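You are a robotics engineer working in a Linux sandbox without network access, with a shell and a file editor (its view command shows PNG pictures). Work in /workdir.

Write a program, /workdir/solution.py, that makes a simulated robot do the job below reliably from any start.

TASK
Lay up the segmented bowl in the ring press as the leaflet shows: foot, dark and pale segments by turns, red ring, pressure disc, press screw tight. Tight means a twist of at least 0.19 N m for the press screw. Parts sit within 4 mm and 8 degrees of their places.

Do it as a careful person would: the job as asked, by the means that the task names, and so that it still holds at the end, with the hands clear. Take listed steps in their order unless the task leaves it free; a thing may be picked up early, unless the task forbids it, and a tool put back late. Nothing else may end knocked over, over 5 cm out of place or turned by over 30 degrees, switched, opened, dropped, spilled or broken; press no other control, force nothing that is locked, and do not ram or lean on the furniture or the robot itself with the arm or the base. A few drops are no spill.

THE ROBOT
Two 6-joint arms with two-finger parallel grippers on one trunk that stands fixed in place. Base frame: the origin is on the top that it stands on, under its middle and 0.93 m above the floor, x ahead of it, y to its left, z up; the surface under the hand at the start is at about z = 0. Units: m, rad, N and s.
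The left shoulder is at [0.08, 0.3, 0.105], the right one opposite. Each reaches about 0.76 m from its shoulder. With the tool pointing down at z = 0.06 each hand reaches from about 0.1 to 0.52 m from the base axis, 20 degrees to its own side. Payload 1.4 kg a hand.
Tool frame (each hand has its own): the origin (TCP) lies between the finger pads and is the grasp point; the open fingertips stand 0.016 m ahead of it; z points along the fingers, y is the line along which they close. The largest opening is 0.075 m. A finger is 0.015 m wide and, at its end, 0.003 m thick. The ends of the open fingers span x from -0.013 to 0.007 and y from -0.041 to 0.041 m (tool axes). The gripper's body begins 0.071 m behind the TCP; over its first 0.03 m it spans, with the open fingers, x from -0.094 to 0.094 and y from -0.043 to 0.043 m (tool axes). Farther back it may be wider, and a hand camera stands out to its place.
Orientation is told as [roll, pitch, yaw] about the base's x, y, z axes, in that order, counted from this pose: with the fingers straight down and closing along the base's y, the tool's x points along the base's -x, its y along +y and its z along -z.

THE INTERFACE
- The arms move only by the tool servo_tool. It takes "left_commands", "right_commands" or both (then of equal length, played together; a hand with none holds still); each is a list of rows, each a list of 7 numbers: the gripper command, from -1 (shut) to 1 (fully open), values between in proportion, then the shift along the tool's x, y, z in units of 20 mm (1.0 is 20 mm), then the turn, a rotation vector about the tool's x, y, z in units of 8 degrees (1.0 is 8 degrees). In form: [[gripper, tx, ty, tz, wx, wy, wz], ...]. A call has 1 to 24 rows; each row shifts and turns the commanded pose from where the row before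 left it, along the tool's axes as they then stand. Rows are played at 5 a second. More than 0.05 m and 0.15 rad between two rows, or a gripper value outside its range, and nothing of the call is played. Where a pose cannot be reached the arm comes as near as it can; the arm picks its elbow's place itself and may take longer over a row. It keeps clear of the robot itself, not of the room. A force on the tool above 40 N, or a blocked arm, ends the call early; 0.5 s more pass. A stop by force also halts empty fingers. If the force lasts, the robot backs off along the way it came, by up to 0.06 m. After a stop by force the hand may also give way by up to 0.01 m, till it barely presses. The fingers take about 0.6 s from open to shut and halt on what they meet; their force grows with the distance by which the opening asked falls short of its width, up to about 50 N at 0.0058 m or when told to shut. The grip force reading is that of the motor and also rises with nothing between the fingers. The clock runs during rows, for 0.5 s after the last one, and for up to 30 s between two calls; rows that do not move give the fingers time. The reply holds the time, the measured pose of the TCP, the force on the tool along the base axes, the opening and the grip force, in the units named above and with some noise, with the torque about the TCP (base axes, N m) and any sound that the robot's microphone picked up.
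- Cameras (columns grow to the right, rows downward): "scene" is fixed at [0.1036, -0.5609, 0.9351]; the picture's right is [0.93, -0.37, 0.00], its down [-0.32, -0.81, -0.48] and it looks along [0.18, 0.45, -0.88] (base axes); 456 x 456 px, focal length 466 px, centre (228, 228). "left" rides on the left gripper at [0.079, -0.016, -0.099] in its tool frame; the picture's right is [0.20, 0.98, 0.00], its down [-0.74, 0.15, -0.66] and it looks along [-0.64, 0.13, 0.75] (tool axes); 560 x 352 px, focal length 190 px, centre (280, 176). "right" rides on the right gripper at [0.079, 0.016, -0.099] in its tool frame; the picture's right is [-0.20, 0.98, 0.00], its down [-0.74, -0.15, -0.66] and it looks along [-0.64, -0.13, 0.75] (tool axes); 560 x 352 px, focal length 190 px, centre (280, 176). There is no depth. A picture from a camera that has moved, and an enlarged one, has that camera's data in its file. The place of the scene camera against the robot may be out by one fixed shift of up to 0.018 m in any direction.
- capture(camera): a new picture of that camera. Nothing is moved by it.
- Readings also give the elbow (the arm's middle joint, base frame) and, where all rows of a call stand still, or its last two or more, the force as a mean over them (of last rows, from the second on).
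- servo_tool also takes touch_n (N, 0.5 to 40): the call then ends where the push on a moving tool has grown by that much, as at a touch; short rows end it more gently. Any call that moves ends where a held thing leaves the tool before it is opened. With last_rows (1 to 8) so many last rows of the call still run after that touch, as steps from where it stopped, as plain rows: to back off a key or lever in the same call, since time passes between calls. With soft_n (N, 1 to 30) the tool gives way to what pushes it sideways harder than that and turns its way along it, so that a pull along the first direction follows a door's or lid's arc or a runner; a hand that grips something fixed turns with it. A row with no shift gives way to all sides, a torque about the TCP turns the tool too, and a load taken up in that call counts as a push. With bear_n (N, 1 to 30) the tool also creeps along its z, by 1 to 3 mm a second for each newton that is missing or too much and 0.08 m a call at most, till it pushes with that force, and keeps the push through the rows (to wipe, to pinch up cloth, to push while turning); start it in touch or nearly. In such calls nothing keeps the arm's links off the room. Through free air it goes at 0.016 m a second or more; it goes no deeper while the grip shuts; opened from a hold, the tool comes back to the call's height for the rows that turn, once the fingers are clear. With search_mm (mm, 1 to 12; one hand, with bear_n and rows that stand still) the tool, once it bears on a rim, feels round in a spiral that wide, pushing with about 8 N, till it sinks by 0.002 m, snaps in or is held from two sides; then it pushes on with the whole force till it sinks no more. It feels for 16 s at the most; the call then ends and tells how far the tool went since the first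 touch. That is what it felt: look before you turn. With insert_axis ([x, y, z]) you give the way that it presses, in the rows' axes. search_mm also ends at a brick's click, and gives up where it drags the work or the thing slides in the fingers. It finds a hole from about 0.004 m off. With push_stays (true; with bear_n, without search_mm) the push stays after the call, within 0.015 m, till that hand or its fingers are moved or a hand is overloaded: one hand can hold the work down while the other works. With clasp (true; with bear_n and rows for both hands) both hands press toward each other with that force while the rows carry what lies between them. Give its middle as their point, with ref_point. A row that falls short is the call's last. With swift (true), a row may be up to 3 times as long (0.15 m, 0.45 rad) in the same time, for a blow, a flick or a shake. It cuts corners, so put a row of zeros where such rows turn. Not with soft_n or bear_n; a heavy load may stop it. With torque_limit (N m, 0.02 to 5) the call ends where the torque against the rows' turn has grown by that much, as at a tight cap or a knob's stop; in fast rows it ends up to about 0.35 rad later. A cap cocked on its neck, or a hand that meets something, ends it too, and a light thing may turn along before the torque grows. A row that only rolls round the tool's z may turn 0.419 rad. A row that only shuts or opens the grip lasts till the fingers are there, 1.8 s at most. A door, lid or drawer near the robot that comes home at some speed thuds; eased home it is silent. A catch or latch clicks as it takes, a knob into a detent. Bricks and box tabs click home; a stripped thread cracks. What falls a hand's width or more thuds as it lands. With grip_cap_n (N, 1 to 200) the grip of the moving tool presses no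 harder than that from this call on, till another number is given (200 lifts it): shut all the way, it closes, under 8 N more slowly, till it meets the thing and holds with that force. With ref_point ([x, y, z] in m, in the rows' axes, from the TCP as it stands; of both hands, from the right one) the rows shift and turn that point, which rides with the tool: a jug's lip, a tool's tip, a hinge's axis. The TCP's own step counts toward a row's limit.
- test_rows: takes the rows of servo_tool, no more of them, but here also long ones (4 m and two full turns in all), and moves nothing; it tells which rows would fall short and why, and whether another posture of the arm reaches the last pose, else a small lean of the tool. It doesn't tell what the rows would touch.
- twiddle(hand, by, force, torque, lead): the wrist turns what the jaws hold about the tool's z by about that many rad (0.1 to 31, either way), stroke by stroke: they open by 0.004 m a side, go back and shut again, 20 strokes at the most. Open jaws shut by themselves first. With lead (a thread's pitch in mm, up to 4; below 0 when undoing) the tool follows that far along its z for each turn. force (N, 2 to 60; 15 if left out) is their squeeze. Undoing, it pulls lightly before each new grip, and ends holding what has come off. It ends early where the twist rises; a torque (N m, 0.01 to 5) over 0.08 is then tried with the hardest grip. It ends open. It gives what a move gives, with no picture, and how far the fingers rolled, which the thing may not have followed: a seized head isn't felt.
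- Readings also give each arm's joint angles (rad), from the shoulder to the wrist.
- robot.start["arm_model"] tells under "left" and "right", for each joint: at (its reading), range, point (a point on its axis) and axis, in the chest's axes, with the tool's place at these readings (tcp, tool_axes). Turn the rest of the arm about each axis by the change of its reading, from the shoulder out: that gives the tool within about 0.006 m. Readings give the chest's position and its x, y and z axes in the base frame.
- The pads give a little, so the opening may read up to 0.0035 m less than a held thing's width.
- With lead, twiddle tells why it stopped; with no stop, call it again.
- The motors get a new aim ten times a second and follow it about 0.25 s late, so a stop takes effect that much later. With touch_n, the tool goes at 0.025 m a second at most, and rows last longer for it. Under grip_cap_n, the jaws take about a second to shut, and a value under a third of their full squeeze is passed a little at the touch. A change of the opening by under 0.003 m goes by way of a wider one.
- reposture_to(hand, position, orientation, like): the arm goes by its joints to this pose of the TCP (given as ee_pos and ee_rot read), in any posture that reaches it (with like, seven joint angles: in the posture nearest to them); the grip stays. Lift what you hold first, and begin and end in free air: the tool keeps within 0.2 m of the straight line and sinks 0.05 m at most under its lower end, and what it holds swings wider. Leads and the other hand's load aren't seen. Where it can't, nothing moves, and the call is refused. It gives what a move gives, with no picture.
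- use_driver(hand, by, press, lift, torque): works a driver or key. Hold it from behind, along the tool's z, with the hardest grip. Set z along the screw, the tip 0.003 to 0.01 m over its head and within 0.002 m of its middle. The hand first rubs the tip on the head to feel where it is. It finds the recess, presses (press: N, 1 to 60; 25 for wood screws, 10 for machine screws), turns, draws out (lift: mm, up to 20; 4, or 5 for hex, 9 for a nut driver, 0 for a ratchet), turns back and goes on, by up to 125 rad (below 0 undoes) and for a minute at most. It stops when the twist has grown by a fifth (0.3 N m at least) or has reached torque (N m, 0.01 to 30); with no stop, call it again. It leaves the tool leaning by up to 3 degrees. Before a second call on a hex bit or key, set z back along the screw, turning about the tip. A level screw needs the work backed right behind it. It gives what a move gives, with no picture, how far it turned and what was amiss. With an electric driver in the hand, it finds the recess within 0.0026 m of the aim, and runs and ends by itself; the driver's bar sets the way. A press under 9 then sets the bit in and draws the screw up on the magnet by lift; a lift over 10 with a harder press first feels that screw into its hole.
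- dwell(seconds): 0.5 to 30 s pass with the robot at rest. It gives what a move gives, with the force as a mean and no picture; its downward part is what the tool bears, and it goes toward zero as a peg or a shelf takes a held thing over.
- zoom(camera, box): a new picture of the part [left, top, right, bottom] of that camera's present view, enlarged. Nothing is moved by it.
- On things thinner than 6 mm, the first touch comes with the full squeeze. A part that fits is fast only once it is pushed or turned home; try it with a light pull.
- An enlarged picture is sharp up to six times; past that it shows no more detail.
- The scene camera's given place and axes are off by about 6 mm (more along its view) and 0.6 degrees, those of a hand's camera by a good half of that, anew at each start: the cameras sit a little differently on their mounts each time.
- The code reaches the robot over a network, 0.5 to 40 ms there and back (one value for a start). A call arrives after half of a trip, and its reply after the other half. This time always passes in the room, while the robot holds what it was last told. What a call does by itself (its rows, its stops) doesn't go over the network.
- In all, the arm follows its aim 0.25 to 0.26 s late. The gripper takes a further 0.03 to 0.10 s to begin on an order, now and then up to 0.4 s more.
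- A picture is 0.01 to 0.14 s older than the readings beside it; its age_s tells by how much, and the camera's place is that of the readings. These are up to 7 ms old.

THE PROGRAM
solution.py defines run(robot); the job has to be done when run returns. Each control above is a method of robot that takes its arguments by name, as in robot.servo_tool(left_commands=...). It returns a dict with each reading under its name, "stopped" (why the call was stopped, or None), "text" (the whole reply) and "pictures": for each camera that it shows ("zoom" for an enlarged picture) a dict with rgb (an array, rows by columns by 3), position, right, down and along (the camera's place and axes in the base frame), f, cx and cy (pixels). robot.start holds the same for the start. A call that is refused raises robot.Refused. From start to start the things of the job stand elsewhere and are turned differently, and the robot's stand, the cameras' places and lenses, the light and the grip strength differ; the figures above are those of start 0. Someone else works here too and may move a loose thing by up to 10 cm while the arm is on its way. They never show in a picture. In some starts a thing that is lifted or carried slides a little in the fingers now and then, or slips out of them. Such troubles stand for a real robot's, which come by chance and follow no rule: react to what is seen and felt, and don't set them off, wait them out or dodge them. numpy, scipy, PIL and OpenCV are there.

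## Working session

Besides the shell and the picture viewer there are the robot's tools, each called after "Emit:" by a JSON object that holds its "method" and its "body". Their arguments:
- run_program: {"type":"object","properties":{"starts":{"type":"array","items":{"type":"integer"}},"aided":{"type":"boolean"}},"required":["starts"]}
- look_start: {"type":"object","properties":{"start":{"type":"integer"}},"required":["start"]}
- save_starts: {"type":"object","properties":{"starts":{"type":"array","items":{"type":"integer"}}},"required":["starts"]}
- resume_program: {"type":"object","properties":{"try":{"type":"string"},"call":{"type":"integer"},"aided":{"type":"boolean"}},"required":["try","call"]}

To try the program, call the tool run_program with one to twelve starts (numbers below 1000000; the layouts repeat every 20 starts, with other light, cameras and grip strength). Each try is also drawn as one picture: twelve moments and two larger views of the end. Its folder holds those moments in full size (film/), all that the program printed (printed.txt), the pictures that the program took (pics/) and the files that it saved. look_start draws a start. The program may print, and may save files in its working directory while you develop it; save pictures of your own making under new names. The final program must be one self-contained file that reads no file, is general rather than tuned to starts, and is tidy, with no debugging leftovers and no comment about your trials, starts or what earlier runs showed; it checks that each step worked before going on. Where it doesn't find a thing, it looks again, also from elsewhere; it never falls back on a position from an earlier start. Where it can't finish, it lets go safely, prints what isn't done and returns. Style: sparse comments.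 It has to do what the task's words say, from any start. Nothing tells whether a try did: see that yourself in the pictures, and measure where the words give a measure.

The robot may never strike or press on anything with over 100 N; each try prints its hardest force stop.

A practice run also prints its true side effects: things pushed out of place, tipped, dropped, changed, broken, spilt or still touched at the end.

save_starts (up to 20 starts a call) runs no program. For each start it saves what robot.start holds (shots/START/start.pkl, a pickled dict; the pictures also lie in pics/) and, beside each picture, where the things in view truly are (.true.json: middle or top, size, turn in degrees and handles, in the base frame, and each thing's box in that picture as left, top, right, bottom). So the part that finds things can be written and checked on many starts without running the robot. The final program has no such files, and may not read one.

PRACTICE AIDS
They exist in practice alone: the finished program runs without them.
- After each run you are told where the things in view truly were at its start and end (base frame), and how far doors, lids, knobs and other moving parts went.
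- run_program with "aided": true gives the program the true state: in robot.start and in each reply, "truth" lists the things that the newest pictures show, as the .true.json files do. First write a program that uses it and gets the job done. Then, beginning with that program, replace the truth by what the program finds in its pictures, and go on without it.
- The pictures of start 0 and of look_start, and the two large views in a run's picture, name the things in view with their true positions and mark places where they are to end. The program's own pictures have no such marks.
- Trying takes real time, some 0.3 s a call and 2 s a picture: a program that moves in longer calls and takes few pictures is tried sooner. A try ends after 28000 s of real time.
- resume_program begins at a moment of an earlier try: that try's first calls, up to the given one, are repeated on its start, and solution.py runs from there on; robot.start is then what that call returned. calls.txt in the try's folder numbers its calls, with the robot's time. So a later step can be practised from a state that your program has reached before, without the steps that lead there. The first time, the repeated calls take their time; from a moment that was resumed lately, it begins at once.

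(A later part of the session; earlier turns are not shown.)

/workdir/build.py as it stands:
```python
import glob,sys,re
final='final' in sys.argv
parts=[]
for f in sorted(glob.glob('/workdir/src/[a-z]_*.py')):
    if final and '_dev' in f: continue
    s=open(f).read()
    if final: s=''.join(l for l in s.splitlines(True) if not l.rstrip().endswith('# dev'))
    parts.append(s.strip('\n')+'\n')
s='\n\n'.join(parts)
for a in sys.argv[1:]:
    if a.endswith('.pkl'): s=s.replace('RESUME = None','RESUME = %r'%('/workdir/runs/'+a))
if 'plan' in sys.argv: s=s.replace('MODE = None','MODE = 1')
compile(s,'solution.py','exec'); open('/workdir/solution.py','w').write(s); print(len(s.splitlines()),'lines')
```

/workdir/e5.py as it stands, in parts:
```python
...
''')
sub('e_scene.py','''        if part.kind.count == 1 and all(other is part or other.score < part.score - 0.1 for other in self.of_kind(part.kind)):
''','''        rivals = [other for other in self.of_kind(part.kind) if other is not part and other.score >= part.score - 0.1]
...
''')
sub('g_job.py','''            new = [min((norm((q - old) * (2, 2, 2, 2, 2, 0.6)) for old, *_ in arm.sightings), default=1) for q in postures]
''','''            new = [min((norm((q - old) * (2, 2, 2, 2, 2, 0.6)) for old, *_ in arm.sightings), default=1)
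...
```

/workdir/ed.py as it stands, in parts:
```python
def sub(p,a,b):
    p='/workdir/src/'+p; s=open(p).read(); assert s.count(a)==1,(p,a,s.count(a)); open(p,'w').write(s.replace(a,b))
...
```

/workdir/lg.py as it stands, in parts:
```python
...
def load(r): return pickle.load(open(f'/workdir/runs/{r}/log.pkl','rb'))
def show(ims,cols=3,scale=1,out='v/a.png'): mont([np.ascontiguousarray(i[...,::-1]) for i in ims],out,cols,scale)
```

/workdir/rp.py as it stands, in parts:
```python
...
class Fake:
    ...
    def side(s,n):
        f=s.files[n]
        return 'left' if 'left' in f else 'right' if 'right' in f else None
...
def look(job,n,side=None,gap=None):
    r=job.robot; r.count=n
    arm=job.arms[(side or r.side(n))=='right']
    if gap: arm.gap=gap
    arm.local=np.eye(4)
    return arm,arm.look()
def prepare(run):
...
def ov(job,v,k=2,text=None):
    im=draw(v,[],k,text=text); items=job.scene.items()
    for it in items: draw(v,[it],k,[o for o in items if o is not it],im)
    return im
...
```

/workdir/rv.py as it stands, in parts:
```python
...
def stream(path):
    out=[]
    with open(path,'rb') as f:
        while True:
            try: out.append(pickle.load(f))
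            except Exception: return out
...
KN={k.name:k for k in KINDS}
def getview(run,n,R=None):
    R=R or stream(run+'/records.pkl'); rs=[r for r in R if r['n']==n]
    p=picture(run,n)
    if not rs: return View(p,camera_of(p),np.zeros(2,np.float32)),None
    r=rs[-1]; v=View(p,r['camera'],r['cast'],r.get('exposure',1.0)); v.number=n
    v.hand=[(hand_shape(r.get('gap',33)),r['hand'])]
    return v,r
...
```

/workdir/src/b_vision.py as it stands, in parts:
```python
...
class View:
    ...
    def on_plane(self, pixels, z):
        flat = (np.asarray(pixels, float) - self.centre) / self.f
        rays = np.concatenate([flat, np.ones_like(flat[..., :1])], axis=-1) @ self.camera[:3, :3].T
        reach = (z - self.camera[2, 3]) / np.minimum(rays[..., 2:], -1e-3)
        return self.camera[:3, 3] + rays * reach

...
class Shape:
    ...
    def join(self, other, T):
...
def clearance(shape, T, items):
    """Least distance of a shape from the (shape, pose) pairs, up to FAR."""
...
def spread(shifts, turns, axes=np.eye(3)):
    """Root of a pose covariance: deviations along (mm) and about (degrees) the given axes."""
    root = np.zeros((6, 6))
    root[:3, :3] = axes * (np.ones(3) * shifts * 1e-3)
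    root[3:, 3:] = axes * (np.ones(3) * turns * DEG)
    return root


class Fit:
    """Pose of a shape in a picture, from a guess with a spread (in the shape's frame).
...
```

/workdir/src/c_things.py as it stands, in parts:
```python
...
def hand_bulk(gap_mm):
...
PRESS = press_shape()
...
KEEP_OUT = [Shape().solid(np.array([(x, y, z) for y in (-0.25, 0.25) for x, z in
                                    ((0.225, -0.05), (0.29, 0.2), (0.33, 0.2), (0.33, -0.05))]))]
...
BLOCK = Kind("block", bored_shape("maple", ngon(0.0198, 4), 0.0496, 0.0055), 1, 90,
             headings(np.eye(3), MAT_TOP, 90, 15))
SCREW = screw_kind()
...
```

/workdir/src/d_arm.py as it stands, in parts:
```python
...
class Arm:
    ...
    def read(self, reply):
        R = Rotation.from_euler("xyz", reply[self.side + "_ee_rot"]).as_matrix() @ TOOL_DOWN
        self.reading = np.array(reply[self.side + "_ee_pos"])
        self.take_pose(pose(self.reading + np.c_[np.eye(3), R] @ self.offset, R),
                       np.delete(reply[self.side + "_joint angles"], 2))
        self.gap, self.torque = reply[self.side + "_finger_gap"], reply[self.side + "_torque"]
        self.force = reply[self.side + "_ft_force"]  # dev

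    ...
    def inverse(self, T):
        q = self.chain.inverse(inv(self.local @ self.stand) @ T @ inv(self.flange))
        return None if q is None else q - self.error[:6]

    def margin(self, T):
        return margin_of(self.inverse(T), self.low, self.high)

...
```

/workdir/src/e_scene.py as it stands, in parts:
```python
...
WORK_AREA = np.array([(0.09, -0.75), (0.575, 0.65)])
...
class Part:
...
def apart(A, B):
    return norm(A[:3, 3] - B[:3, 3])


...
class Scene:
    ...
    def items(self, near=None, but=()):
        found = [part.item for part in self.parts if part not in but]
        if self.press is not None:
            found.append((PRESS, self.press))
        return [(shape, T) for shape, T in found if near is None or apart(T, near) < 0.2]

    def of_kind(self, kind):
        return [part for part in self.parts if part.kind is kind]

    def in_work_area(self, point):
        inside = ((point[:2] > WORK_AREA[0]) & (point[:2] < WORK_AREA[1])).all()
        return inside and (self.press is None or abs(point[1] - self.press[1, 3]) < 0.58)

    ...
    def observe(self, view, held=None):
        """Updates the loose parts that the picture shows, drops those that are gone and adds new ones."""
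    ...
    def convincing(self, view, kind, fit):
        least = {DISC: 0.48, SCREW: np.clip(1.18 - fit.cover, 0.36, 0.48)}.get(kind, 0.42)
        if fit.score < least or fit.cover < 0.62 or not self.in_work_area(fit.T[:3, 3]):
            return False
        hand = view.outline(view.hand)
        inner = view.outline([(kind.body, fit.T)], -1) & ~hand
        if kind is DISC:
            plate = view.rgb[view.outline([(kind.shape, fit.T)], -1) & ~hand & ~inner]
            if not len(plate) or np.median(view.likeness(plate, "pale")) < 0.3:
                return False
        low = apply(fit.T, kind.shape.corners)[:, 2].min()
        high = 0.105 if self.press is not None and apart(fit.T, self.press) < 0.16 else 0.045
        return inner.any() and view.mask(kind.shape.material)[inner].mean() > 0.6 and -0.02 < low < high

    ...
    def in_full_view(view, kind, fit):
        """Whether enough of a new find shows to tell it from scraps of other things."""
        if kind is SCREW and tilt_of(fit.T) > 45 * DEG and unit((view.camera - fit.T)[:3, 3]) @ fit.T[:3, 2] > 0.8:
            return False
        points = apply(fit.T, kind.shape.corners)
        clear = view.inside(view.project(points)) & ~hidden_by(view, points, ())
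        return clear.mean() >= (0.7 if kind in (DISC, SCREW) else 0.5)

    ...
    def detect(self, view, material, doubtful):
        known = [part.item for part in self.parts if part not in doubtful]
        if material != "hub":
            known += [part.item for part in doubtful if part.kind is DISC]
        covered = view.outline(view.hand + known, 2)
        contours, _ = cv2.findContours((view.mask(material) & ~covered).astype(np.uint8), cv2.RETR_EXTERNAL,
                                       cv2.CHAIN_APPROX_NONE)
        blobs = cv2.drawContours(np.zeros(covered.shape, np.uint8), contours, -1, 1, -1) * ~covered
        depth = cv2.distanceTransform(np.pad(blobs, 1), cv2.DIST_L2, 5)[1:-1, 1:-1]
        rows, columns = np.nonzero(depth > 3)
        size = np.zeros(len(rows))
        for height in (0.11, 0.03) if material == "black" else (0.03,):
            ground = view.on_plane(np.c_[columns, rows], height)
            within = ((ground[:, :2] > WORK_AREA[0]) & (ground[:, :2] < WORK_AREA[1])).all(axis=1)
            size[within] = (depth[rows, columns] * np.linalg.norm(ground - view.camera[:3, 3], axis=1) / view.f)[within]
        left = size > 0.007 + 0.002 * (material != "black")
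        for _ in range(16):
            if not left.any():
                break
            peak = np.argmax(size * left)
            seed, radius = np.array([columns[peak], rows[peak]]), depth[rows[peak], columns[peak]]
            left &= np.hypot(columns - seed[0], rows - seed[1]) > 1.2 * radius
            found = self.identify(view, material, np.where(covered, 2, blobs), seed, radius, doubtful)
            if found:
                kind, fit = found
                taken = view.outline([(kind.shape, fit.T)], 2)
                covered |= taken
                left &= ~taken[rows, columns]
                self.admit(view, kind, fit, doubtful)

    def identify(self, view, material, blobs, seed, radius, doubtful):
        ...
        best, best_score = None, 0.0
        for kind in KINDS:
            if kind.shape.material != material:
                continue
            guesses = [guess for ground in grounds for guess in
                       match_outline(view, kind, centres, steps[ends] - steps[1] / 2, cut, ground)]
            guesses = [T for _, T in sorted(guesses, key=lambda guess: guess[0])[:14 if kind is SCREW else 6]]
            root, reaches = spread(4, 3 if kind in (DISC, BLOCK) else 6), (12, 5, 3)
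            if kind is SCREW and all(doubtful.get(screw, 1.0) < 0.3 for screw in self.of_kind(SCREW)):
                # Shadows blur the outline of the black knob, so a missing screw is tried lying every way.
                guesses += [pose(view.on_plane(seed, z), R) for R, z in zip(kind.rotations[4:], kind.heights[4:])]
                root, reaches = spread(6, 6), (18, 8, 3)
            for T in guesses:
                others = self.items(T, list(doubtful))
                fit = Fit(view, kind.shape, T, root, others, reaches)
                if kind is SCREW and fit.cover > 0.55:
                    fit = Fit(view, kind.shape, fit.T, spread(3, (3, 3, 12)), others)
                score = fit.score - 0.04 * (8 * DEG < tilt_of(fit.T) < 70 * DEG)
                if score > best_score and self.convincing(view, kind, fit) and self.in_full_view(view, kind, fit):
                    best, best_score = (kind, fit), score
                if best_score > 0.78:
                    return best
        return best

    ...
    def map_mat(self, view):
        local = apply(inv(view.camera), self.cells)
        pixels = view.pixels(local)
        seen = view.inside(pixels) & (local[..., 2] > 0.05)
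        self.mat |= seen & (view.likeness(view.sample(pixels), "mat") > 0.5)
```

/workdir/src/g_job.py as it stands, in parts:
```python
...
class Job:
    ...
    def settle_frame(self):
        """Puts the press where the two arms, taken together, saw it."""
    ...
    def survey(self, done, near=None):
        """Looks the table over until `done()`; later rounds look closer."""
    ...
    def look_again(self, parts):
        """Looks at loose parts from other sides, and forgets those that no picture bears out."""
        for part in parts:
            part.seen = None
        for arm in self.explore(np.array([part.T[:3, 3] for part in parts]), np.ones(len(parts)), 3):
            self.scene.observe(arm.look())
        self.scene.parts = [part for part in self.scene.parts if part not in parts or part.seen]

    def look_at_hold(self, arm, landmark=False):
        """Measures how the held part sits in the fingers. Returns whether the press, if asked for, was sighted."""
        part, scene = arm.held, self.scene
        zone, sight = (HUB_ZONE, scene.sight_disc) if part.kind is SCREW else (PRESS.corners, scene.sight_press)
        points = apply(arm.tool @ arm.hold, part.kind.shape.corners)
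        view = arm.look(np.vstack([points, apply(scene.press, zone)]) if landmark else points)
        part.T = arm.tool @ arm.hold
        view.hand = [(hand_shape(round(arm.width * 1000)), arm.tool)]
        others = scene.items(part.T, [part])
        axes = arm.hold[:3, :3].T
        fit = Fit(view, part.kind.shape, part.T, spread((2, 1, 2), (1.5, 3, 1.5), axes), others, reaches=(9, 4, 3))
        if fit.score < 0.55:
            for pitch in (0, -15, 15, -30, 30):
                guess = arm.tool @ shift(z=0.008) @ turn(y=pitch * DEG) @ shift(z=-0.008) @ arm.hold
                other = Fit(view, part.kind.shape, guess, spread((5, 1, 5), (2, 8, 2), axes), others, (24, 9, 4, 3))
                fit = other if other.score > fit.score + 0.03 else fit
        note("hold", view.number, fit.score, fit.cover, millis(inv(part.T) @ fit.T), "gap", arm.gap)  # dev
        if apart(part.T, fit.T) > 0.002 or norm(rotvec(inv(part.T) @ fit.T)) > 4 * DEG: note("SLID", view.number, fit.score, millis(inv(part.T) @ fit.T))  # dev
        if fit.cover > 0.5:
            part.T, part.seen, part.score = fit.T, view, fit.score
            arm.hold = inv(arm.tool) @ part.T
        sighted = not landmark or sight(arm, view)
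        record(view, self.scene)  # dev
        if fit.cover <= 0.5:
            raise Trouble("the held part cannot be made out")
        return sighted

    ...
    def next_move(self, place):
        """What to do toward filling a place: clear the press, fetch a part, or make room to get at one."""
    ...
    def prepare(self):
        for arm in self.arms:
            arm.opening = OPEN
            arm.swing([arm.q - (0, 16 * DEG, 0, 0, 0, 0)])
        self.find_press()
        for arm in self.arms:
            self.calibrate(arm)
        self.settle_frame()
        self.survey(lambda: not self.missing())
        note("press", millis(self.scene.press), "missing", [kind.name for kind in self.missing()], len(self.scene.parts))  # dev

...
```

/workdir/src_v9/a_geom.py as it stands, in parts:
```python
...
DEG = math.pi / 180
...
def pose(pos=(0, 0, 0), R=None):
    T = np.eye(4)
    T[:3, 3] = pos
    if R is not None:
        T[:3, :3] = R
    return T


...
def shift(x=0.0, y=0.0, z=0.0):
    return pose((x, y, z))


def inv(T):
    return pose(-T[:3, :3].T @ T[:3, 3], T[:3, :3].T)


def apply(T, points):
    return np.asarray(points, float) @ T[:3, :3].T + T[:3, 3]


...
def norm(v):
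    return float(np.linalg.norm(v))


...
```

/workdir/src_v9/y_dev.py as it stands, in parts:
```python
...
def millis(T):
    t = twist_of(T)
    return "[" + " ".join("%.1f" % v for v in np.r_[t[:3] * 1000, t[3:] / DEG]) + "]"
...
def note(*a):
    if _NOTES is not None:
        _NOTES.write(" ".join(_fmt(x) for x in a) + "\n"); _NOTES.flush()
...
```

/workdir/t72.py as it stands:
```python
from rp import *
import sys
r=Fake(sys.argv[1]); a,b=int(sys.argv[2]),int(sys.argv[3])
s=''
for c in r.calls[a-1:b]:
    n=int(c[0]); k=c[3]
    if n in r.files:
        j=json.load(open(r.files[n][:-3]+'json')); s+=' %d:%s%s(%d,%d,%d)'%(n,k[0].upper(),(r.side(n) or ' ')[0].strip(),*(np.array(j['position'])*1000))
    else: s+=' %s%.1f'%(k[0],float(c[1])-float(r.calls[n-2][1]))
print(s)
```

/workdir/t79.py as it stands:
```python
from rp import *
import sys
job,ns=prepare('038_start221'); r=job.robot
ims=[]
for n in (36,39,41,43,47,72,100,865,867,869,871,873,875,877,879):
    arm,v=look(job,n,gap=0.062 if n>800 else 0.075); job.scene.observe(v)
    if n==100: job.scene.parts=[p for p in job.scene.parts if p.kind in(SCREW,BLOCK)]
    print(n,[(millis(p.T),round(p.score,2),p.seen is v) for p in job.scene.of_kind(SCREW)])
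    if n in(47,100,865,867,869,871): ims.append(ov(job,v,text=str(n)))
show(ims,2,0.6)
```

```bash
cd /workdir && cat > t82.py <<'E'
from rp import *
for run,views,true in (('038_start221',(39,5,20,24,27,30),(0.482,0.215,0.11)),('038_start213',(45,),(0.494,0.15,0.109))):
    job,ns=prepare(run)
    for n in views:
        sc=job.scene; sc.parts=[]
        arm,v=look(job,n); sc.observe(v)
        print(run,n,[(millis(p.T),round(p.score,2)) for p in sc.of_kind(SCREW)],[millis(p.T) for p in sc.of_kind(BLOCK)])
        sc.parts=[p for p in sc.parts if p.kind is not SCREW]
        def ident(view,material,blobs,seed,radius,doubtful):
            g=view.on_plane(seed,0.11)
            if norm(g-true)<0.05:
                for R,z in zip(SCREW.rotations[:4],SCREW.heights[:4]):
                    T=pose(view.on_plane(seed,z),R); others=sc.items(T)
                    fit=Fit(view,SCREW.shape,T,spread(6,6),others,(18,8,3)); fit=Fit(view,SCREW.shape,fit.T,spread(3,(3,3,12)),others)
                    print('     up',seed,millis(fit.T),'%.2f %.2f'%(fit.score,fit.cover),sc.convincing(view,SCREW,fit),sc.in_full_view(view,SCREW,fit))
            return None
        sc.identify=ident; sc.detect(v,'black',{}); del sc.identify
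E
python t82.py
```

```text
038_start221 39 [('[549.2 212.1 47.8 -42.3 98.6 74.9]', 0.44)] ['[494.7 251.0 36.2 0.4 -0.6 3.7]']
     up [128 196] [493.3 223.4 106.6 1.1 -0.8 3.5] 0.65 0.95 True True
     up [128 196] [494.7 223.0 106.0 1.3 -1.7 4.2] 0.65 0.96 True True
     up [128 196] [481.5 225.1 113.0 4.0 0.7 40.1] 0.50 0.78 True True
     up [128 196] [492.7 223.6 107.0 0.7 -1.3 63.5] 0.65 0.96 True True
     up [138 191] [489.8 224.6 108.6 1.3 -0.6 3.3] 0.64 0.96 True True
     up [138 191] [489.9 224.5 108.5 1.2 -0.4 3.4] 0.64 0.96 True True
     up [138 191] [470.8 228.3 117.6 -2.4 -7.9 38.1] 0.46 0.73 True True
     up [138 191] [489.6 224.6 108.6 0.9 -1.0 63.1] 0.64 0.96 True True
038_start221 5 [] []
     up [470 159] [492.8 237.2 107.3 3.5 2.3 4.9] 0.52 0.88 True True
     up [470 159] [492.5 236.9 107.6 1.4 1.7 3.1] 0.53 0.84 True True
     up [470 159] [493.9 234.5 107.8 5.9 2.1 37.2] 0.43 0.73 False True
     up [470 159] [493.7 235.1 107.9 5.7 1.7 43.1] 0.43 0.74 False True
     up [483 155] [494.2 238.4 106.4 3.3 2.2 4.7] 0.52 0.87 True True
     up [483 155] [493.9 238.1 106.6 2.2 2.1 3.7] 0.52 0.85 True True
     up [483 155] [494.0 238.4 106.5 3.8 2.3 5.2] 0.52 0.86 True True
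     up [483 155] [495.8 237.1 106.5 5.5 1.9 44.4] 0.44 0.76 True True
038_start221 20 [('[488.3 229.5 109.4 1.5 -0.8 3.1]', 0.67)] ['[494.9 256.0 37.3 0.3 -1.0 0.8]']
     up [290 205] [488.3 229.5 109.4 1.5 -0.8 3.1] 0.67 0.95 True True
     up [290 205] [488.4 229.5 109.3 1.5 -0.8 3.1] 0.67 0.95 True True
     up [290 205] [490.8 229.5 107.8 1.4 -0.7 3.7] 0.67 0.94 True True
     up [290 205] [488.2 229.5 109.4 0.8 -1.6 63.1] 0.68 0.95 True True
038_start221 24 [('[489.2 252.4 103.1 0.7 -1.5 -1.1]', 0.6)] ['[494.1 257.4 37.0 0.7 0.5 0.7]']
     up [127 215] [488.1 247.1 105.2 0.4 -0.8 -0.6] 0.59 0.87 True True
     up [127 215] [487.9 246.0 105.7 0.3 -0.8 0.6] 0.56 0.83 True True
     up [127 215] [487.6 244.4 106.4 0.4 -0.0 1.5] 0.55 0.83 True True
     up [127 215] [488.2 247.9 104.9 -0.2 -1.3 58.9] 0.59 0.89 True True
     up [135 219] [488.1 247.2 105.2 0.4 -1.2 -0.8] 0.58 0.87 True True
     up [135 219] [488.0 246.9 105.3 0.4 -0.8 -0.5] 0.59 0.87 True True
     up [135 219] [486.6 236.6 109.6 -0.1 3.6 10.0] 0.48 0.81 True True
     up [135 219] [488.2 247.9 104.9 -0.3 -1.3 58.8] 0.59 0.88 True True
038_start221 27 [] []
     up [536 206] [492.1 239.1 107.9 0.2 -0.2 1.7] 0.62 0.90 True True
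     up [536 206] [492.3 239.9 107.7 0.0 -0.4 3.4] 0.62 0.88 True True
     up [536 206] [493.1 241.5 107.1 0.0 -0.4 4.5] 0.62 0.89 True True
     up [536 206] [492.6 239.9 107.6 0.1 -0.3 61.3] 0.61 0.88 True True
     up [545 204] [491.4 238.1 108.2 2.1 3.1 3.4] 0.53 0.88 True True
     up [545 204] [491.1 237.6 108.4 1.2 2.4 3.4] 0.54 0.88 True True
     up [545 204] [490.1 235.8 109.0 1.1 2.6 3.9] 0.54 0.89 True True
     up [545 204] [490.6 237.8 108.5 1.5 2.9 6.3] 0.52 0.90 True True
     up [529 200] [480.5 217.4 115.1 0.2 3.5 2.2] 0.49 0.89 True True
     up [529 200] [481.4 219.1 114.5 0.1 3.5 3.1] 0.50 0.90 True True
     up [529 200] [477.4 214.4 116.7 0.4 3.0 15.2] 0.46 0.85 True True
     up [529 200] [479.8 216.0 115.6 1.9 2.9 62.4] 0.49 0.89 True True
     up [527 212] [492.1 239.4 107.8 1.2 2.2 3.7] 0.54 0.88 True True
     up [527 212] [494.0 243.2 106.6 0.1 -0.4 3.7] 0.62 0.90 True True
     up [527 212] [493.3 241.8 106.9 1.9 3.0 4.4] 0.53 0.88 True True
     up [527 212] [493.3 240.4 107.2 3.0 1.5 59.3] 0.53 0.86 True True
     up [553 204] [495.7 245.6 105.4 2.9 3.4 1.6] 0.51 0.89 True True
     up [553 204] [495.0 245.9 105.7 2.4 3.1 4.9] 0.53 0.88 True True
     up [553 204] [494.6 244.8 106.0 2.4 3.1 4.9] 0.53 0.90 True True
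     up [553 204] [488.2 257.2 110.0 -15.1 9.9 28.7] 0.43 0.74 False True
038_start221 30 [] []
     up [ 73 201] [484.5 230.4 110.3 -1.0 1.1 3.4] 0.58 0.93 True True
     up [ 73 201] [484.7 230.9 110.1 -0.9 1.1 4.1] 0.58 0.94 True True
     up [ 73 201] [483.5 228.2 110.9 -1.1 1.5 12.3] 0.50 0.89 True True
     up [ 73 201] [485.4 232.1 109.7 -0.0 1.5 64.0] 0.58 0.95 True True
     up [ 60 197] [492.3 246.9 104.9 0.9 0.5 1.9] 0.61 0.94 True True
     up [ 60 197] [492.3 247.1 104.9 0.8 0.4 2.5] 0.61 0.94 True True
     up [ 60 197] [493.3 250.0 104.0 0.8 0.1 6.1] 0.60 0.93 True True
     up [ 60 197] [493.0 248.6 104.4 1.0 -0.2 62.3] 0.62 0.95 True True
     up [ 67 201] [491.9 246.0 105.2 0.8 0.5 2.0] 0.61 0.94 True True
     up [ 67 201] [488.1 238.3 107.7 -0.2 1.1 3.8] 0.60 0.93 True True
     up [ 67 201] [492.6 248.2 104.5 0.8 0.3 4.0] 0.61 0.93 True True
     up [ 67 201] [490.9 243.9 105.9 0.9 0.1 62.7] 0.60 0.94 True True
038_start213 45 [('[494.7 148.3 109.3 0.6 -0.6 29.3]', 0.58)] ['[491.3 151.9 36.8 0.9 0.9 -0.1]']
     up [279 232] [494.2 148.8 109.6 0.6 -0.4 27.0] 0.58 0.88 True True
     up [279 232] [497.7 145.6 107.2 0.2 -1.0 29.8] 0.60 0.88 True True
     up [279 232] [498.5 144.8 106.6 0.2 -1.2 30.2] 0.60 0.88 True True
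     up [279 232] [499.5 143.8 105.9 0.1 -1.4 31.0] 0.60 0.87 True True
     up [269 235] [496.4 146.8 108.1 0.3 -0.7 28.7] 0.59 0.88 True True
     up [269 235] [498.7 144.6 106.5 0.1 -1.2 30.2] 0.60 0.88 True True
     up [269 235] [499.7 143.7 105.7 0.0 -1.4 30.8] 0.60 0.87 True True
     up [269 235] [501.8 141.7 104.2 0.0 -2.1 32.7] 0.60 0.87 True True
```

```bash
cd /workdir && python - <<'E'
from ed import *
sub('e_scene.py','''            if kind is SCREW and all(doubtful.get(screw, 1.0) < 0.3 for screw in self.of_kind(SCREW)):
                # Shadows blur the outline of the black knob, so a missing screw is tried lying every way.
                guesses += [pose(view.on_plane(seed, z), R) for R, z in zip(kind.rotations[4:], kind.heights[4:])]
                root, reaches = spread(6, 6), (18, 8, 3)
            for T in guesses:
                others = self.items(T, list(doubtful))
                fit = Fit(view, kind.shape, T, root, others, reaches)
''','''            guesses = [(T, root, reaches) for T in guesses]
            if kind is SCREW:
                # Shadows blur the black knob's outline, so it is also tried upright and, if missing, lying every way.
                missing = all(doubtful.get(screw, 1.0) < 0.3 for screw in self.of_kind(SCREW))
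                poses = [pose(view.on_plane(seed, z), R) for R, z in zip(kind.rotations, kind.heights)]
                if missing:
                    guesses = [(T, spread(6, 6), (18, 8, 3)) for T in [guess[0] for guess in guesses] + poses[4:]]
                guesses += [(T, spread((8, 8, 2), (2, 2, 8)), (18, 8, 3)) for T in poses[:4]]
            for T, root, reaches in guesses:
                others = self.items(T, list(doubtful))
                fit = Fit(view, kind.shape, T, root, others, reaches)
''')
sub('e_scene.py','''        if fit.score < least or fit.cover < 0.62 or not self.in_work_area(fit.T[:3, 3]):
''','''        if fit.score < least or fit.cover < 0.62 or not self.in_work_area(apply(fit.T, kind.shape.corners).mean(0)):
''')
sub('e_scene.py','''        for height in (0.11, 0.03) if material == "black" else (0.03,):
            ground = view.on_plane(np.c_[columns, rows], height)
            within = ((ground[:, :2] > WORK_AREA[0]) & (ground[:, :2] < WORK_AREA[1])).all(axis=1)
''','''        for height, beyond in ((0.11, 0), (0.03, 0.03)) if material == "black" else ((0.03, 0),):
            ground = view.on_plane(np.c_[columns, rows], height)
            within = ((ground[:, :2] > WORK_AREA[0]) & (ground[:, :2] < WORK_AREA[1] + (beyond, 0))).all(axis=1)
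''')
E
sed -i 's/gap=0.062 if n>800/gap=0.0225 if n>800/' t79.py; cat >> t79.py <<'E'
job.scene.mat[:]=False
for n in (36,39,41): job.scene.map_mat(look(job,n,gap=0.075)[1])
place=job.places[-1]; move,parts=job.next_move(place)
print(move and (move.arm.side,millis(move.part.T),move.cost,(SCREW.grips+SCREW.spares).index(move.grip),move.stop is not None and millis(move.stop)))
E
python t79.py
```

```text
36 []
39 [('[492.5 223.7 107.2 0.6 -1.8 63.7]', 0.65, True)]
41 [('[492.5 223.7 107.2 0.6 -1.8 63.7]', 0.65, False)]
43 [('[492.5 223.7 107.2 0.6 -1.8 63.7]', 0.65, False)]
47 [('[492.5 223.7 107.2 0.6 -1.8 63.7]', 0.65, False), ('[586.2 140.2 31.4 -2.2 90.1 50.5]', 0.45, True)]
72 [('[492.5 223.7 107.2 0.6 -1.8 63.7]', 0.65, False), ('[586.2 140.2 31.4 -2.2 90.1 50.5]', 0.45, False)]
100 [('[492.5 223.7 107.2 0.6 -1.8 63.7]', 0.65, False), ('[586.2 140.2 31.4 -2.2 90.1 50.5]', 0.45, False)]
865 [('[492.5 223.7 107.2 0.6 -1.8 63.7]', 0.65, False), ('[586.2 140.2 31.4 -2.2 90.1 50.5]', 0.45, False)]
867 [('[492.5 223.7 107.2 0.6 -1.8 63.7]', 0.65, False), ('[586.2 140.2 31.4 -2.2 90.1 50.5]', 0.45, False)]
869 [('[595.4 140.9 23.5 -3.8 85.8 51.0]', 0.56, True)]
871 [('[595.7 139.7 22.1 -3.8 89.0 52.3]', 0.58, True)]
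873 [('[595.7 139.7 22.1 -3.8 89.0 52.3]', 0.58, False)]
875 [('[595.7 139.7 22.1 -3.8 89.0 52.3]', 0.58, False)]
877 [('[595.5 141.2 23.5 -3.2 86.2 51.6]', 0.55, True)]
879 [('[594.2 138.7 23.6 -4.1 86.7 52.8]', 0.52, True)]Traceback (most recent call last):
  File "/workdir/t79.py", line 14, in <module>
    print(move and (move.arm.side,millis(move.part.T),move.cost,(SCREW.grips+SCREW.spares).index(move.grip),move.stop is not None and millis(move.stop)))
                                                                ~~~~~~~~~~~~~~~~~~~~~~~~~~~~~~~~^^^^^^^^^^^
ValueError: <dv.Grip object at 0x7f8015ca2f50> is not in list
```

View /workdir/v/a.png

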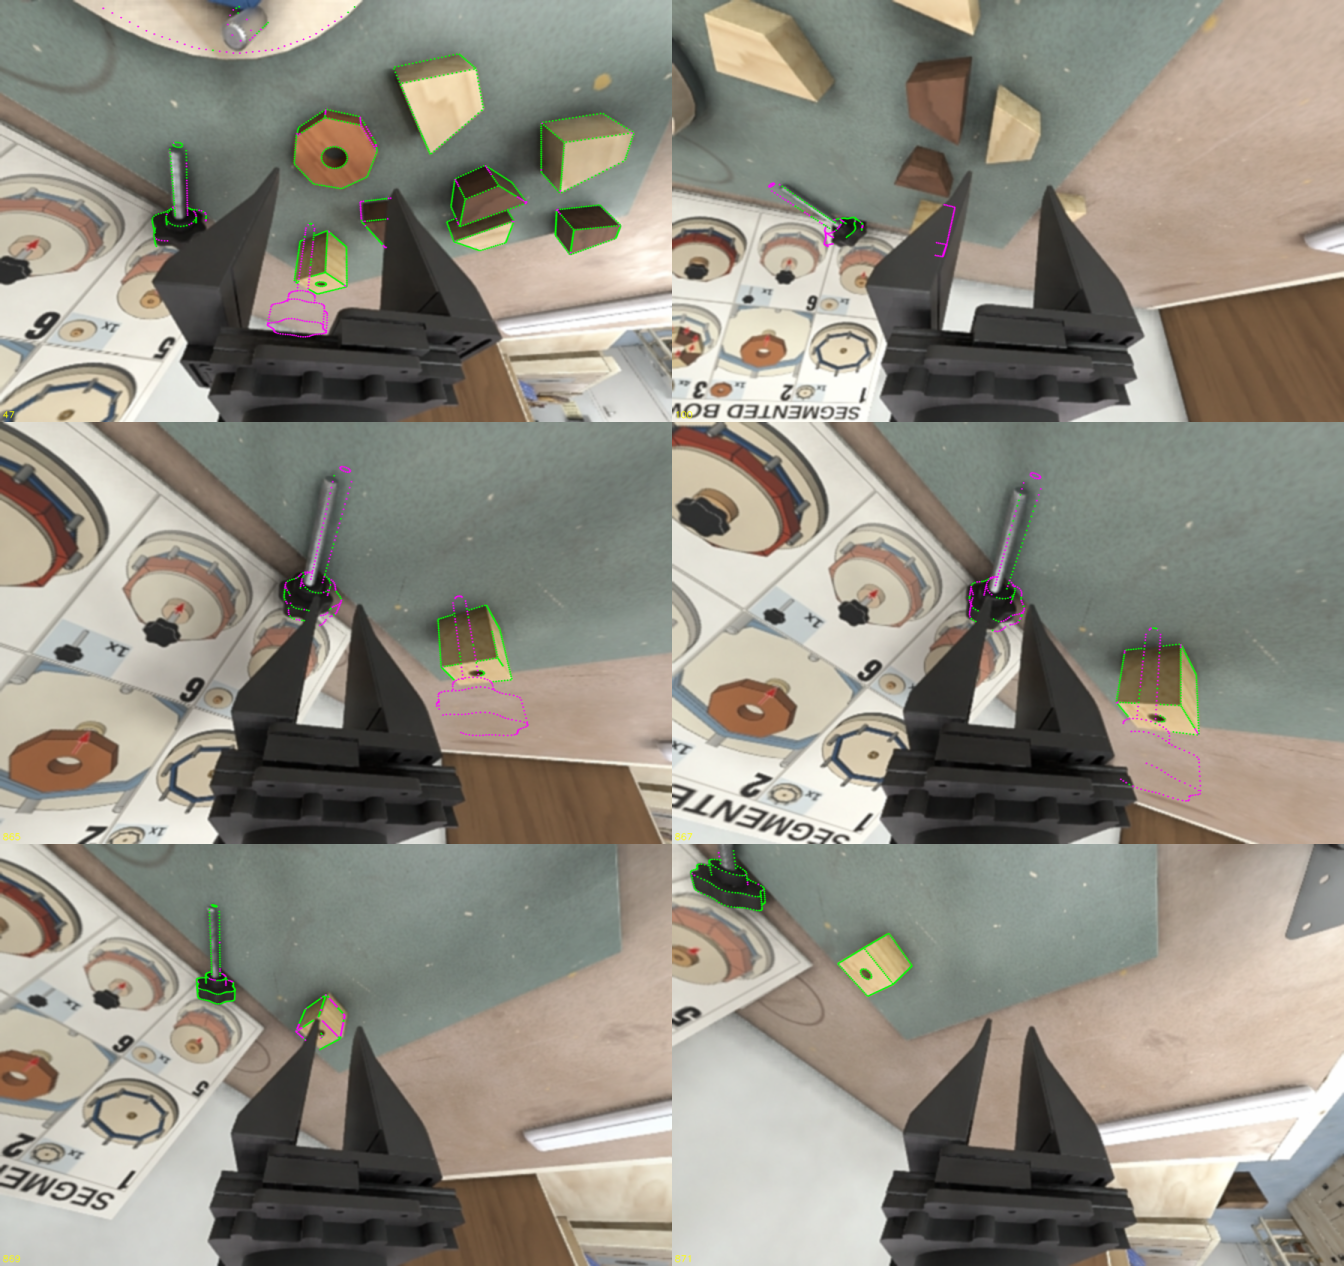

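```bash
cd /workdir && sed -i 's/^place=job.places\[-1\]/job.scene.parts=[p for p in job.scene.parts if p.kind in(SCREW,BLOCK) and p.T[0,3]>0.45]\nplace=job.places[-1]/' t79.py && python t79.py | tail -1
cat > t83.py <<'E'
# new screw finds in recorded views, old code against new, with the recorded screw known
import sys
import glob,pickle,time,json
from rv import *
import rv,dv
cv2.setNumThreads(1)
old={**vars(dv)}; exec(compile(open('src_v9/e_scene.py').read(),'old','exec'),old)
runs=[r for r in sorted(glob.glob('runs/0[23]*_start*')) if r.split('/')[1][:3] in('024','025','035')][int(sys.argv[1])::2]
t0=time.time(); tot=0; T={'old':0,'new':0}
for run in runs:
    R=stream(run+'/records.pkl')
    cands=[r for r in R if r['press'] is not None and any(p[0]=='screw' and apart(p[1],r['press'])>0.12 for p in r['parts']) and r['gap']>40]
    got=0
    for r in cands[1::3]:
        try: v,_=getview(run,r['n'],[r])
        except Exception: continue
        if v.f>200: continue
        got+=1; tot+=1; res={}
        for name,S in(('old',old['Scene']),('new',Scene)):
            sc=S(); sc.press=r['press']; sc.parts=[]
            for a,U,seen,s in r['parts']:
                p=Part(KN[a],U); p.score=s; p.seen=v if seen else None; sc.parts.append(p)
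            was=sc.of_kind(SCREW); t=time.time(); sc.detect(v,'black',{}); T[name]+=time.time()-t
            res[name]=[(millis(p.T),round(p.score,2)) for p in sc.of_kind(SCREW) if p not in was]
        if res['old'] or res['new']: print(run[5:],r['n'],'known',[(millis(p.T),round(p.score,2)) for p in was],res,flush=True)
        if got>=14: break
    if time.time()-t0>400: break
print(run,tot,T)
E
(OMP_NUM_THREADS=1 python t83.py 0 & OMP_NUM_THREADS=1 python t83.py 1; wait)
```

```text
('left', '[594.2 138.7 23.6 -4.1 86.7 52.8]', np.float64(7.616715804262936), 513, '[303.6 223.5 35.3 -22.4 83.5 74.1]')
035_start81 48 known [('[519.4 243.4 114.5 3.8 18.1 35.8]', 0.45)] {'old': [], 'new': [('[490.7 226.7 108.0 1.0 -1.0 64.0]', 0.65)]}
runs/035_start94 190 {'old': 107.24516177177429, 'new': 181.32946109771729}
runs/035_start92 194 {'old': 115.03085064888, 'new': 187.1899447441101}
```

```bash
cd /workdir && python - <<'E'
from ed import *
sub('g_job.py','''        self.settle_frame()
        self.survey(lambda: not self.missing())
''','''        self.settle_frame()
        self.take_stock()
''')
sub('g_job.py','''    def look_at_hold(self, arm, landmark=False):''','''    def take_stock(self):
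        """Finds the parts. The screw may stand tall in the hands' way, so one picture of it is not trusted."""
        self.survey(lambda: not self.missing())
        if SCREW not in self.missing():
            self.look_again(self.scene.of_kind(SCREW))
            if SCREW in self.missing():
                self.survey(lambda: SCREW not in self.missing())
        note("screw", [(millis(part.T), part.score) for part in self.scene.of_kind(SCREW)])  # dev

    def look_at_hold(self, arm, landmark=False):''')
E
python t72.py 038_start210 33 110; cat > t84.py <<'E'
# find approach pictures that are not followed by two zooms and a lift
from rp import *
import sys
for run in sys.argv[1:]:
    r=Fake(run); s=''.join({'servo_tool':'s','capture':'C','zoom':'Z','test_rows':'t'}.get(c[3],'?') for c in r.calls)
    def cam(n): return np.array(json.load(open(r.files[n][:-3]+'json'))['position'])*1000
    ns=sorted(r.files); out=[]
    for i,n in enumerate(ns[:-3]):
        c=cam(n)
        if s[n-1]=='C' and c[2]<230 and s[n-2]!='Z':
            a,b=cam(ns[i+1]),cam(ns[i+2])
            if not (s[ns[i+1]-1]=='Z' and norm((a-c)[:2])<45 and s[ns[i+2]-1]=='Z' and norm((b-a)[:2])<20): out.append('%d%s(%d,%d,%d)%s'%(n,r.side(n)[0],*c,s[n:n+6]))
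    print(run,*out)
E
python t84.py 038_start200 038_start207 038_start210 038_start215 038_start221 038_start223
```

```text
 33:Z(150,-90,285) s2.3 35:Cr(132,15,275) s3.8 37:Cr(248,-283,270) s1.9 s1.8 40:Cl(267,163,274) s2.2 s1.3 43:Cr(167,-312,269) s4.5 s0.9 46:Cr(457,-39,123) s2.2 s1.6 s6.5 s3.8 51:Cl(491,119,204) s2.1 53:Z(493,128,167) s1.1 s1.3 56:Z(489,122,153) s0.7 s1.4 s1.4 60:Z(492,118,185) s2.6 62:Z(317,42,197) 63:Cl(317,42,197) s1.6 s1.0 s0.7 s0.9 s1.7 69:Cl(317,43,186) s5.1 s3.1 72:Cr(174,12,164) s2.3 74:Z(167,14,139) s0.7 s1.4 77:Z(168,17,120) s1.5 s1.3 80:Z(168,17,149) s2.4 82:Z(277,-159,191) s1.6 84:Z(266,-167,144) s1.2 s1.5 s2.0 88:Z(275,-161,149) s1.0 s0.9 91:Z(267,-167,143) s1.1 s1.4 s2.1 95:Z(277,-161,145) s0.9 s1.2 s1.7 99:Z(277,-162,175) s1.7 101:Z(210,-186,268) 102:Cr(210,-186,268) t0.5 t0.0 s2.2 s2.3 107:Cl(276,188,139) s3.9 109:Cl(306,159,145) s1.4
038_start200 207l(185,171,159)ssCsZs 674r(260,-272,205)tttsCs 679r(166,-359,173)sZssss 805r(265,-95,180)sCsZsZ
038_start207 242l(257,281,173)tsCsZs 404r(351,-183,162)sCsZsZ 463r(315,-306,155)sCsZss 695r(166,-268,158)ttsCsZ
038_start210 46r(457,-39,123)ssssCs 69l(317,43,186)ssCsZs 107l(276,188,139)sCsZsZ 334l(235,127,161)ssCsZs 493r(354,-169,164)sCsZsZ
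038_start215 317l(112,387,140)sssttt 417l(109,383,132)sssttt 533l(319,256,156)sCsZsZ 560l(328,336,202)sCsZss 692r(336,-290,153)sCsZsZ 891r(232,-62,182)sCsZss 959r(182,-294,149)sCsZsZ
038_start221 43l(313,126,160)sssCsZ 167r(327,28,152)sssZCt 206l(187,181,162)ssCsZs 278l(335,373,203)sCsZss 440r(232,-68,157)sCsZsZ 494r(331,-277,160)sCsZsZ 692r(173,-347,192)sttttt 800r(253,-141,193)sCsZss 865l(450,55,155)sCsCsC 867l(437,75,148)sCsCsC
038_start223 118r(317,-41,178)sZCtts 359l(299,103,161)ssCsZs 506r(347,-147,156)sCsZsZ 560r(346,-147,153)sCsZsZ 768r(164,-321,156)sssttt 888r(213,-163,170)ttsCsZ 968l(247,54,126)sCsZsZ
```

```bash
cd /workdir && cat > t85.py <<'E'
from rp import *
ims=[]
def go(run,pre,n,gap,more=()):
    job,ns=prepare(run)
    for m in ns:
        if m<=pre and job.robot.side(m): job.scene.observe(look(job,m)[1])
    arm,v=look(job,n,gap=gap); job.scene.observe(v); ims.append(ov(job,v,text=run[-3:]+' '+str(n)))
    print(run,n,arm.side,millis(arm.tool),'q',arm.q/DEG,'margin',arm.margin(arm.tool)/DEG, 'mount',millis(inv(arm.lens)@arm.mount))
    for dz in(0,-0.025):
        T=shift(z=dz)@arm.tool; print('  ',dz,arm.inverse(T)/DEG,[(p.kind.name,round(clearance(hand_bulk(round(gap*1000)),T,[p.item])*1000)) for p in job.scene.parts if clearance(hand_bulk(round(gap*1000)),T,[p.item])<0.02],'press',clearance(hand_bulk(70),T,[(PRESS,job.scene.press)]),'keep',clearance(hand_bulk(70),T,[(s,job.scene.press) for s in KEEP_OUT]))
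    print('  ',arm.low/DEG,arm.high/DEG)
go('038_start210',43,46,0.07)
go('038_start221',41,167,0.046)
go('038_start215',44,317,0.046)
go('038_start223',44,768,0.046)
show(ims,2,0.6)
E
python t85.py; python t72.py 038_start221 163 172;  python t72.py 038_start215 314 322; python t72.py 038_start223 765 773; python t72.py 038_start200 676 690
```

```text
038_start210 46 right [235.8 -355.3 176.0 24.0 174.5 -1.1] q [-15.9 -11.1 101.4  83.2  90.1 360. ] margin 2.7188728911218454 mount [-2.6 0.2 -0.0 0.1 0.1 0.3]
   0 [-15.9 -11.1 101.4  83.2  90.1   0. ] [] press 0.03 keep 0.03
   -0.025 [-15.9 -12.1 107.9  77.7  90.1  -0.1] [] press 0.03 keep 0.03
   [-147.8  -88.     2.   -88.     2.  -117.4] [173. 118. 175.  86. 178. 118.]
038_start221 167 right [257.1 -350.4 180.1 24.8 169.7 -1.3] q [ -16.   -10.5  100.5   83.4   89.8 -360. ] margin 4.647501235602318 mount [-0.2 0.4 5.1 0.0 0.1 0.3]
   0 [-16.  -10.5 100.5  83.4  89.8  -0. ] [] press 0.03 keep 0.03
   -0.025 [-16.  -11.7 107.3  77.8  89.8  -0. ] [] press 0.03 keep 0.03
   [-148.   -88.     3.7  -88.     2.  -118. ] [173.  118.  175.   88.  178.  117.6]
038_start215 317 left [222.6 345.1 85.1 47.0 147.5 4.7] q [ -18.2  -39.6  140.5   56.9   77.1 -409.6] margin 30.699622816385443 mount [2.2 -1.0 -3.2 0.2 -0.0 -0.2]
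   0 [-18.2 -39.6 140.5  56.9  77.1 -49.6] [] press 0.03 keep 0.03
   -0.025 [-18.2 -39.8 146.2  51.4  77.1 -49.6] [('walnut', 2)] press 0.03 keep 0.03
   [-148.   -88.     2.6  -88.     2.  -118. ] [172.3 118.  175.   87.6 177.1 118. ]
038_start223 768 right [200.2 -238.2 72.9 -110.7 121.0 -7.8] q [ 41.6 -36.6 141.3  57.1  95.7 -46.9] margin 28.523094873330294 mount [-4.1 -1.0 -0.0 0.1 0.0 0.2]
   0 [ 41.6 -36.6 141.3  57.1  95.7 -46.9] [('red', 19)] press 0.03 keep 0.03
   -0.025 [ 41.8 -36.1 146.8  51.1  95.7 -46.7] [('red', -3)] press 0.03 keep 0.03
   [-148.   -88.     2.   -88.     3.6 -118. ] [173.  117.5 175.   85.6 178.  115.8]
 163:Z(254,-66,182) s3.3 s3.6 s1.0 167:Cr(327,28,152) s10.5 s1.4 s2.0 171:Z(160,-56,261) 172:Cr(160,-56,261)
 t0.0 t1.1 s2.9 317:Cl(112,387,140) s1.8 s1.1 s1.3 t0.0 t0.1
 t0.1 t0.0 s2.2 768:Cr(164,-321,156) s2.3 s0.9 s1.4 t0.2 t0.0
 t0.0 t0.1 s3.3 679:Cr(166,-359,173) s2.4 681:Z(125,-360,142) s2.0 s0.9 s0.9 s1.3 t0.1 t0.0 t0.0 t0.0 t0.0
```

View /workdir/v/a.png

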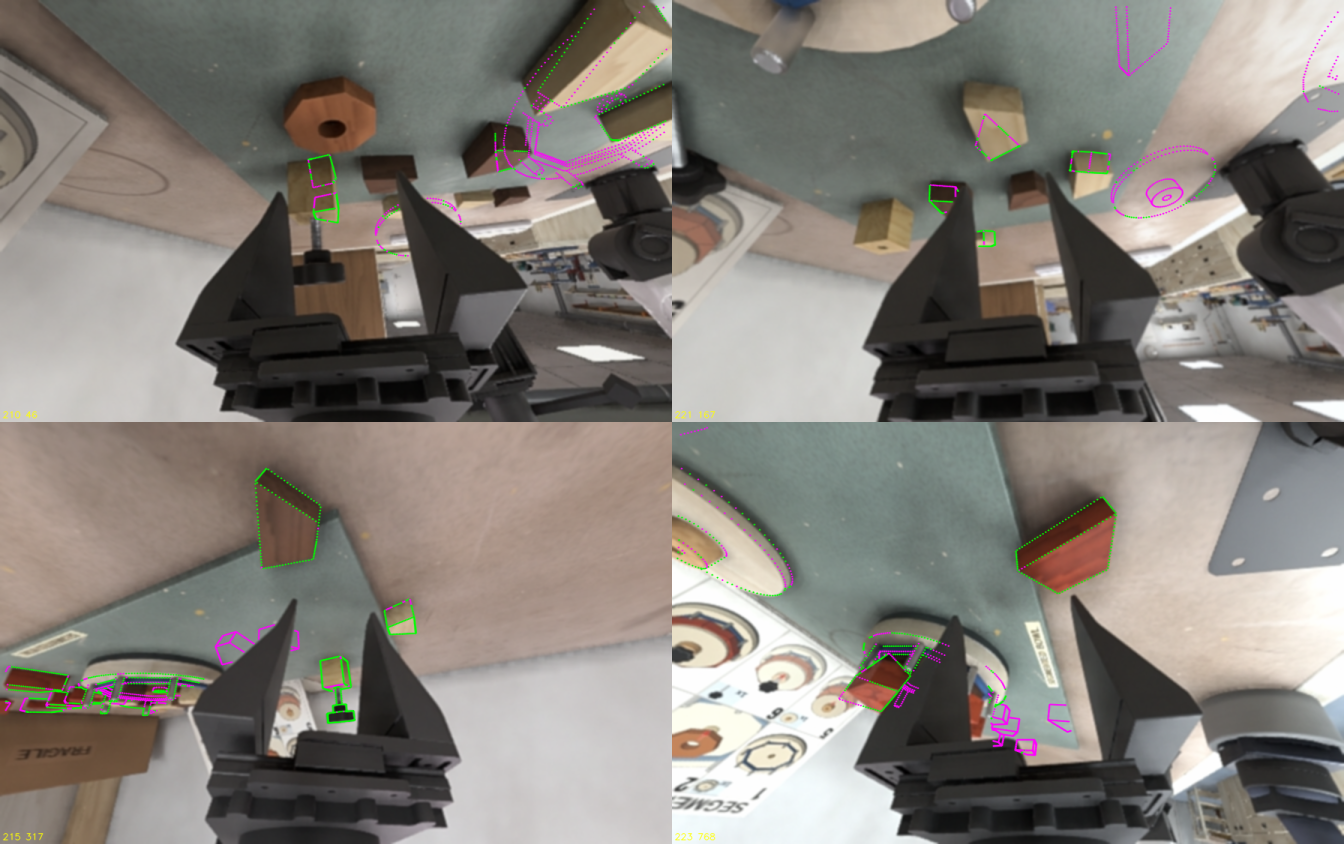

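```bash
cd /workdir && python build.py && awk 'length>120 && !/# dev$/' src/[a-g]_*.py | head; cp -r src src_v10; df -h /workdir | tail -1
```

```text
2437 lines
/dev/vda        252G   13G   69G  16% /
```

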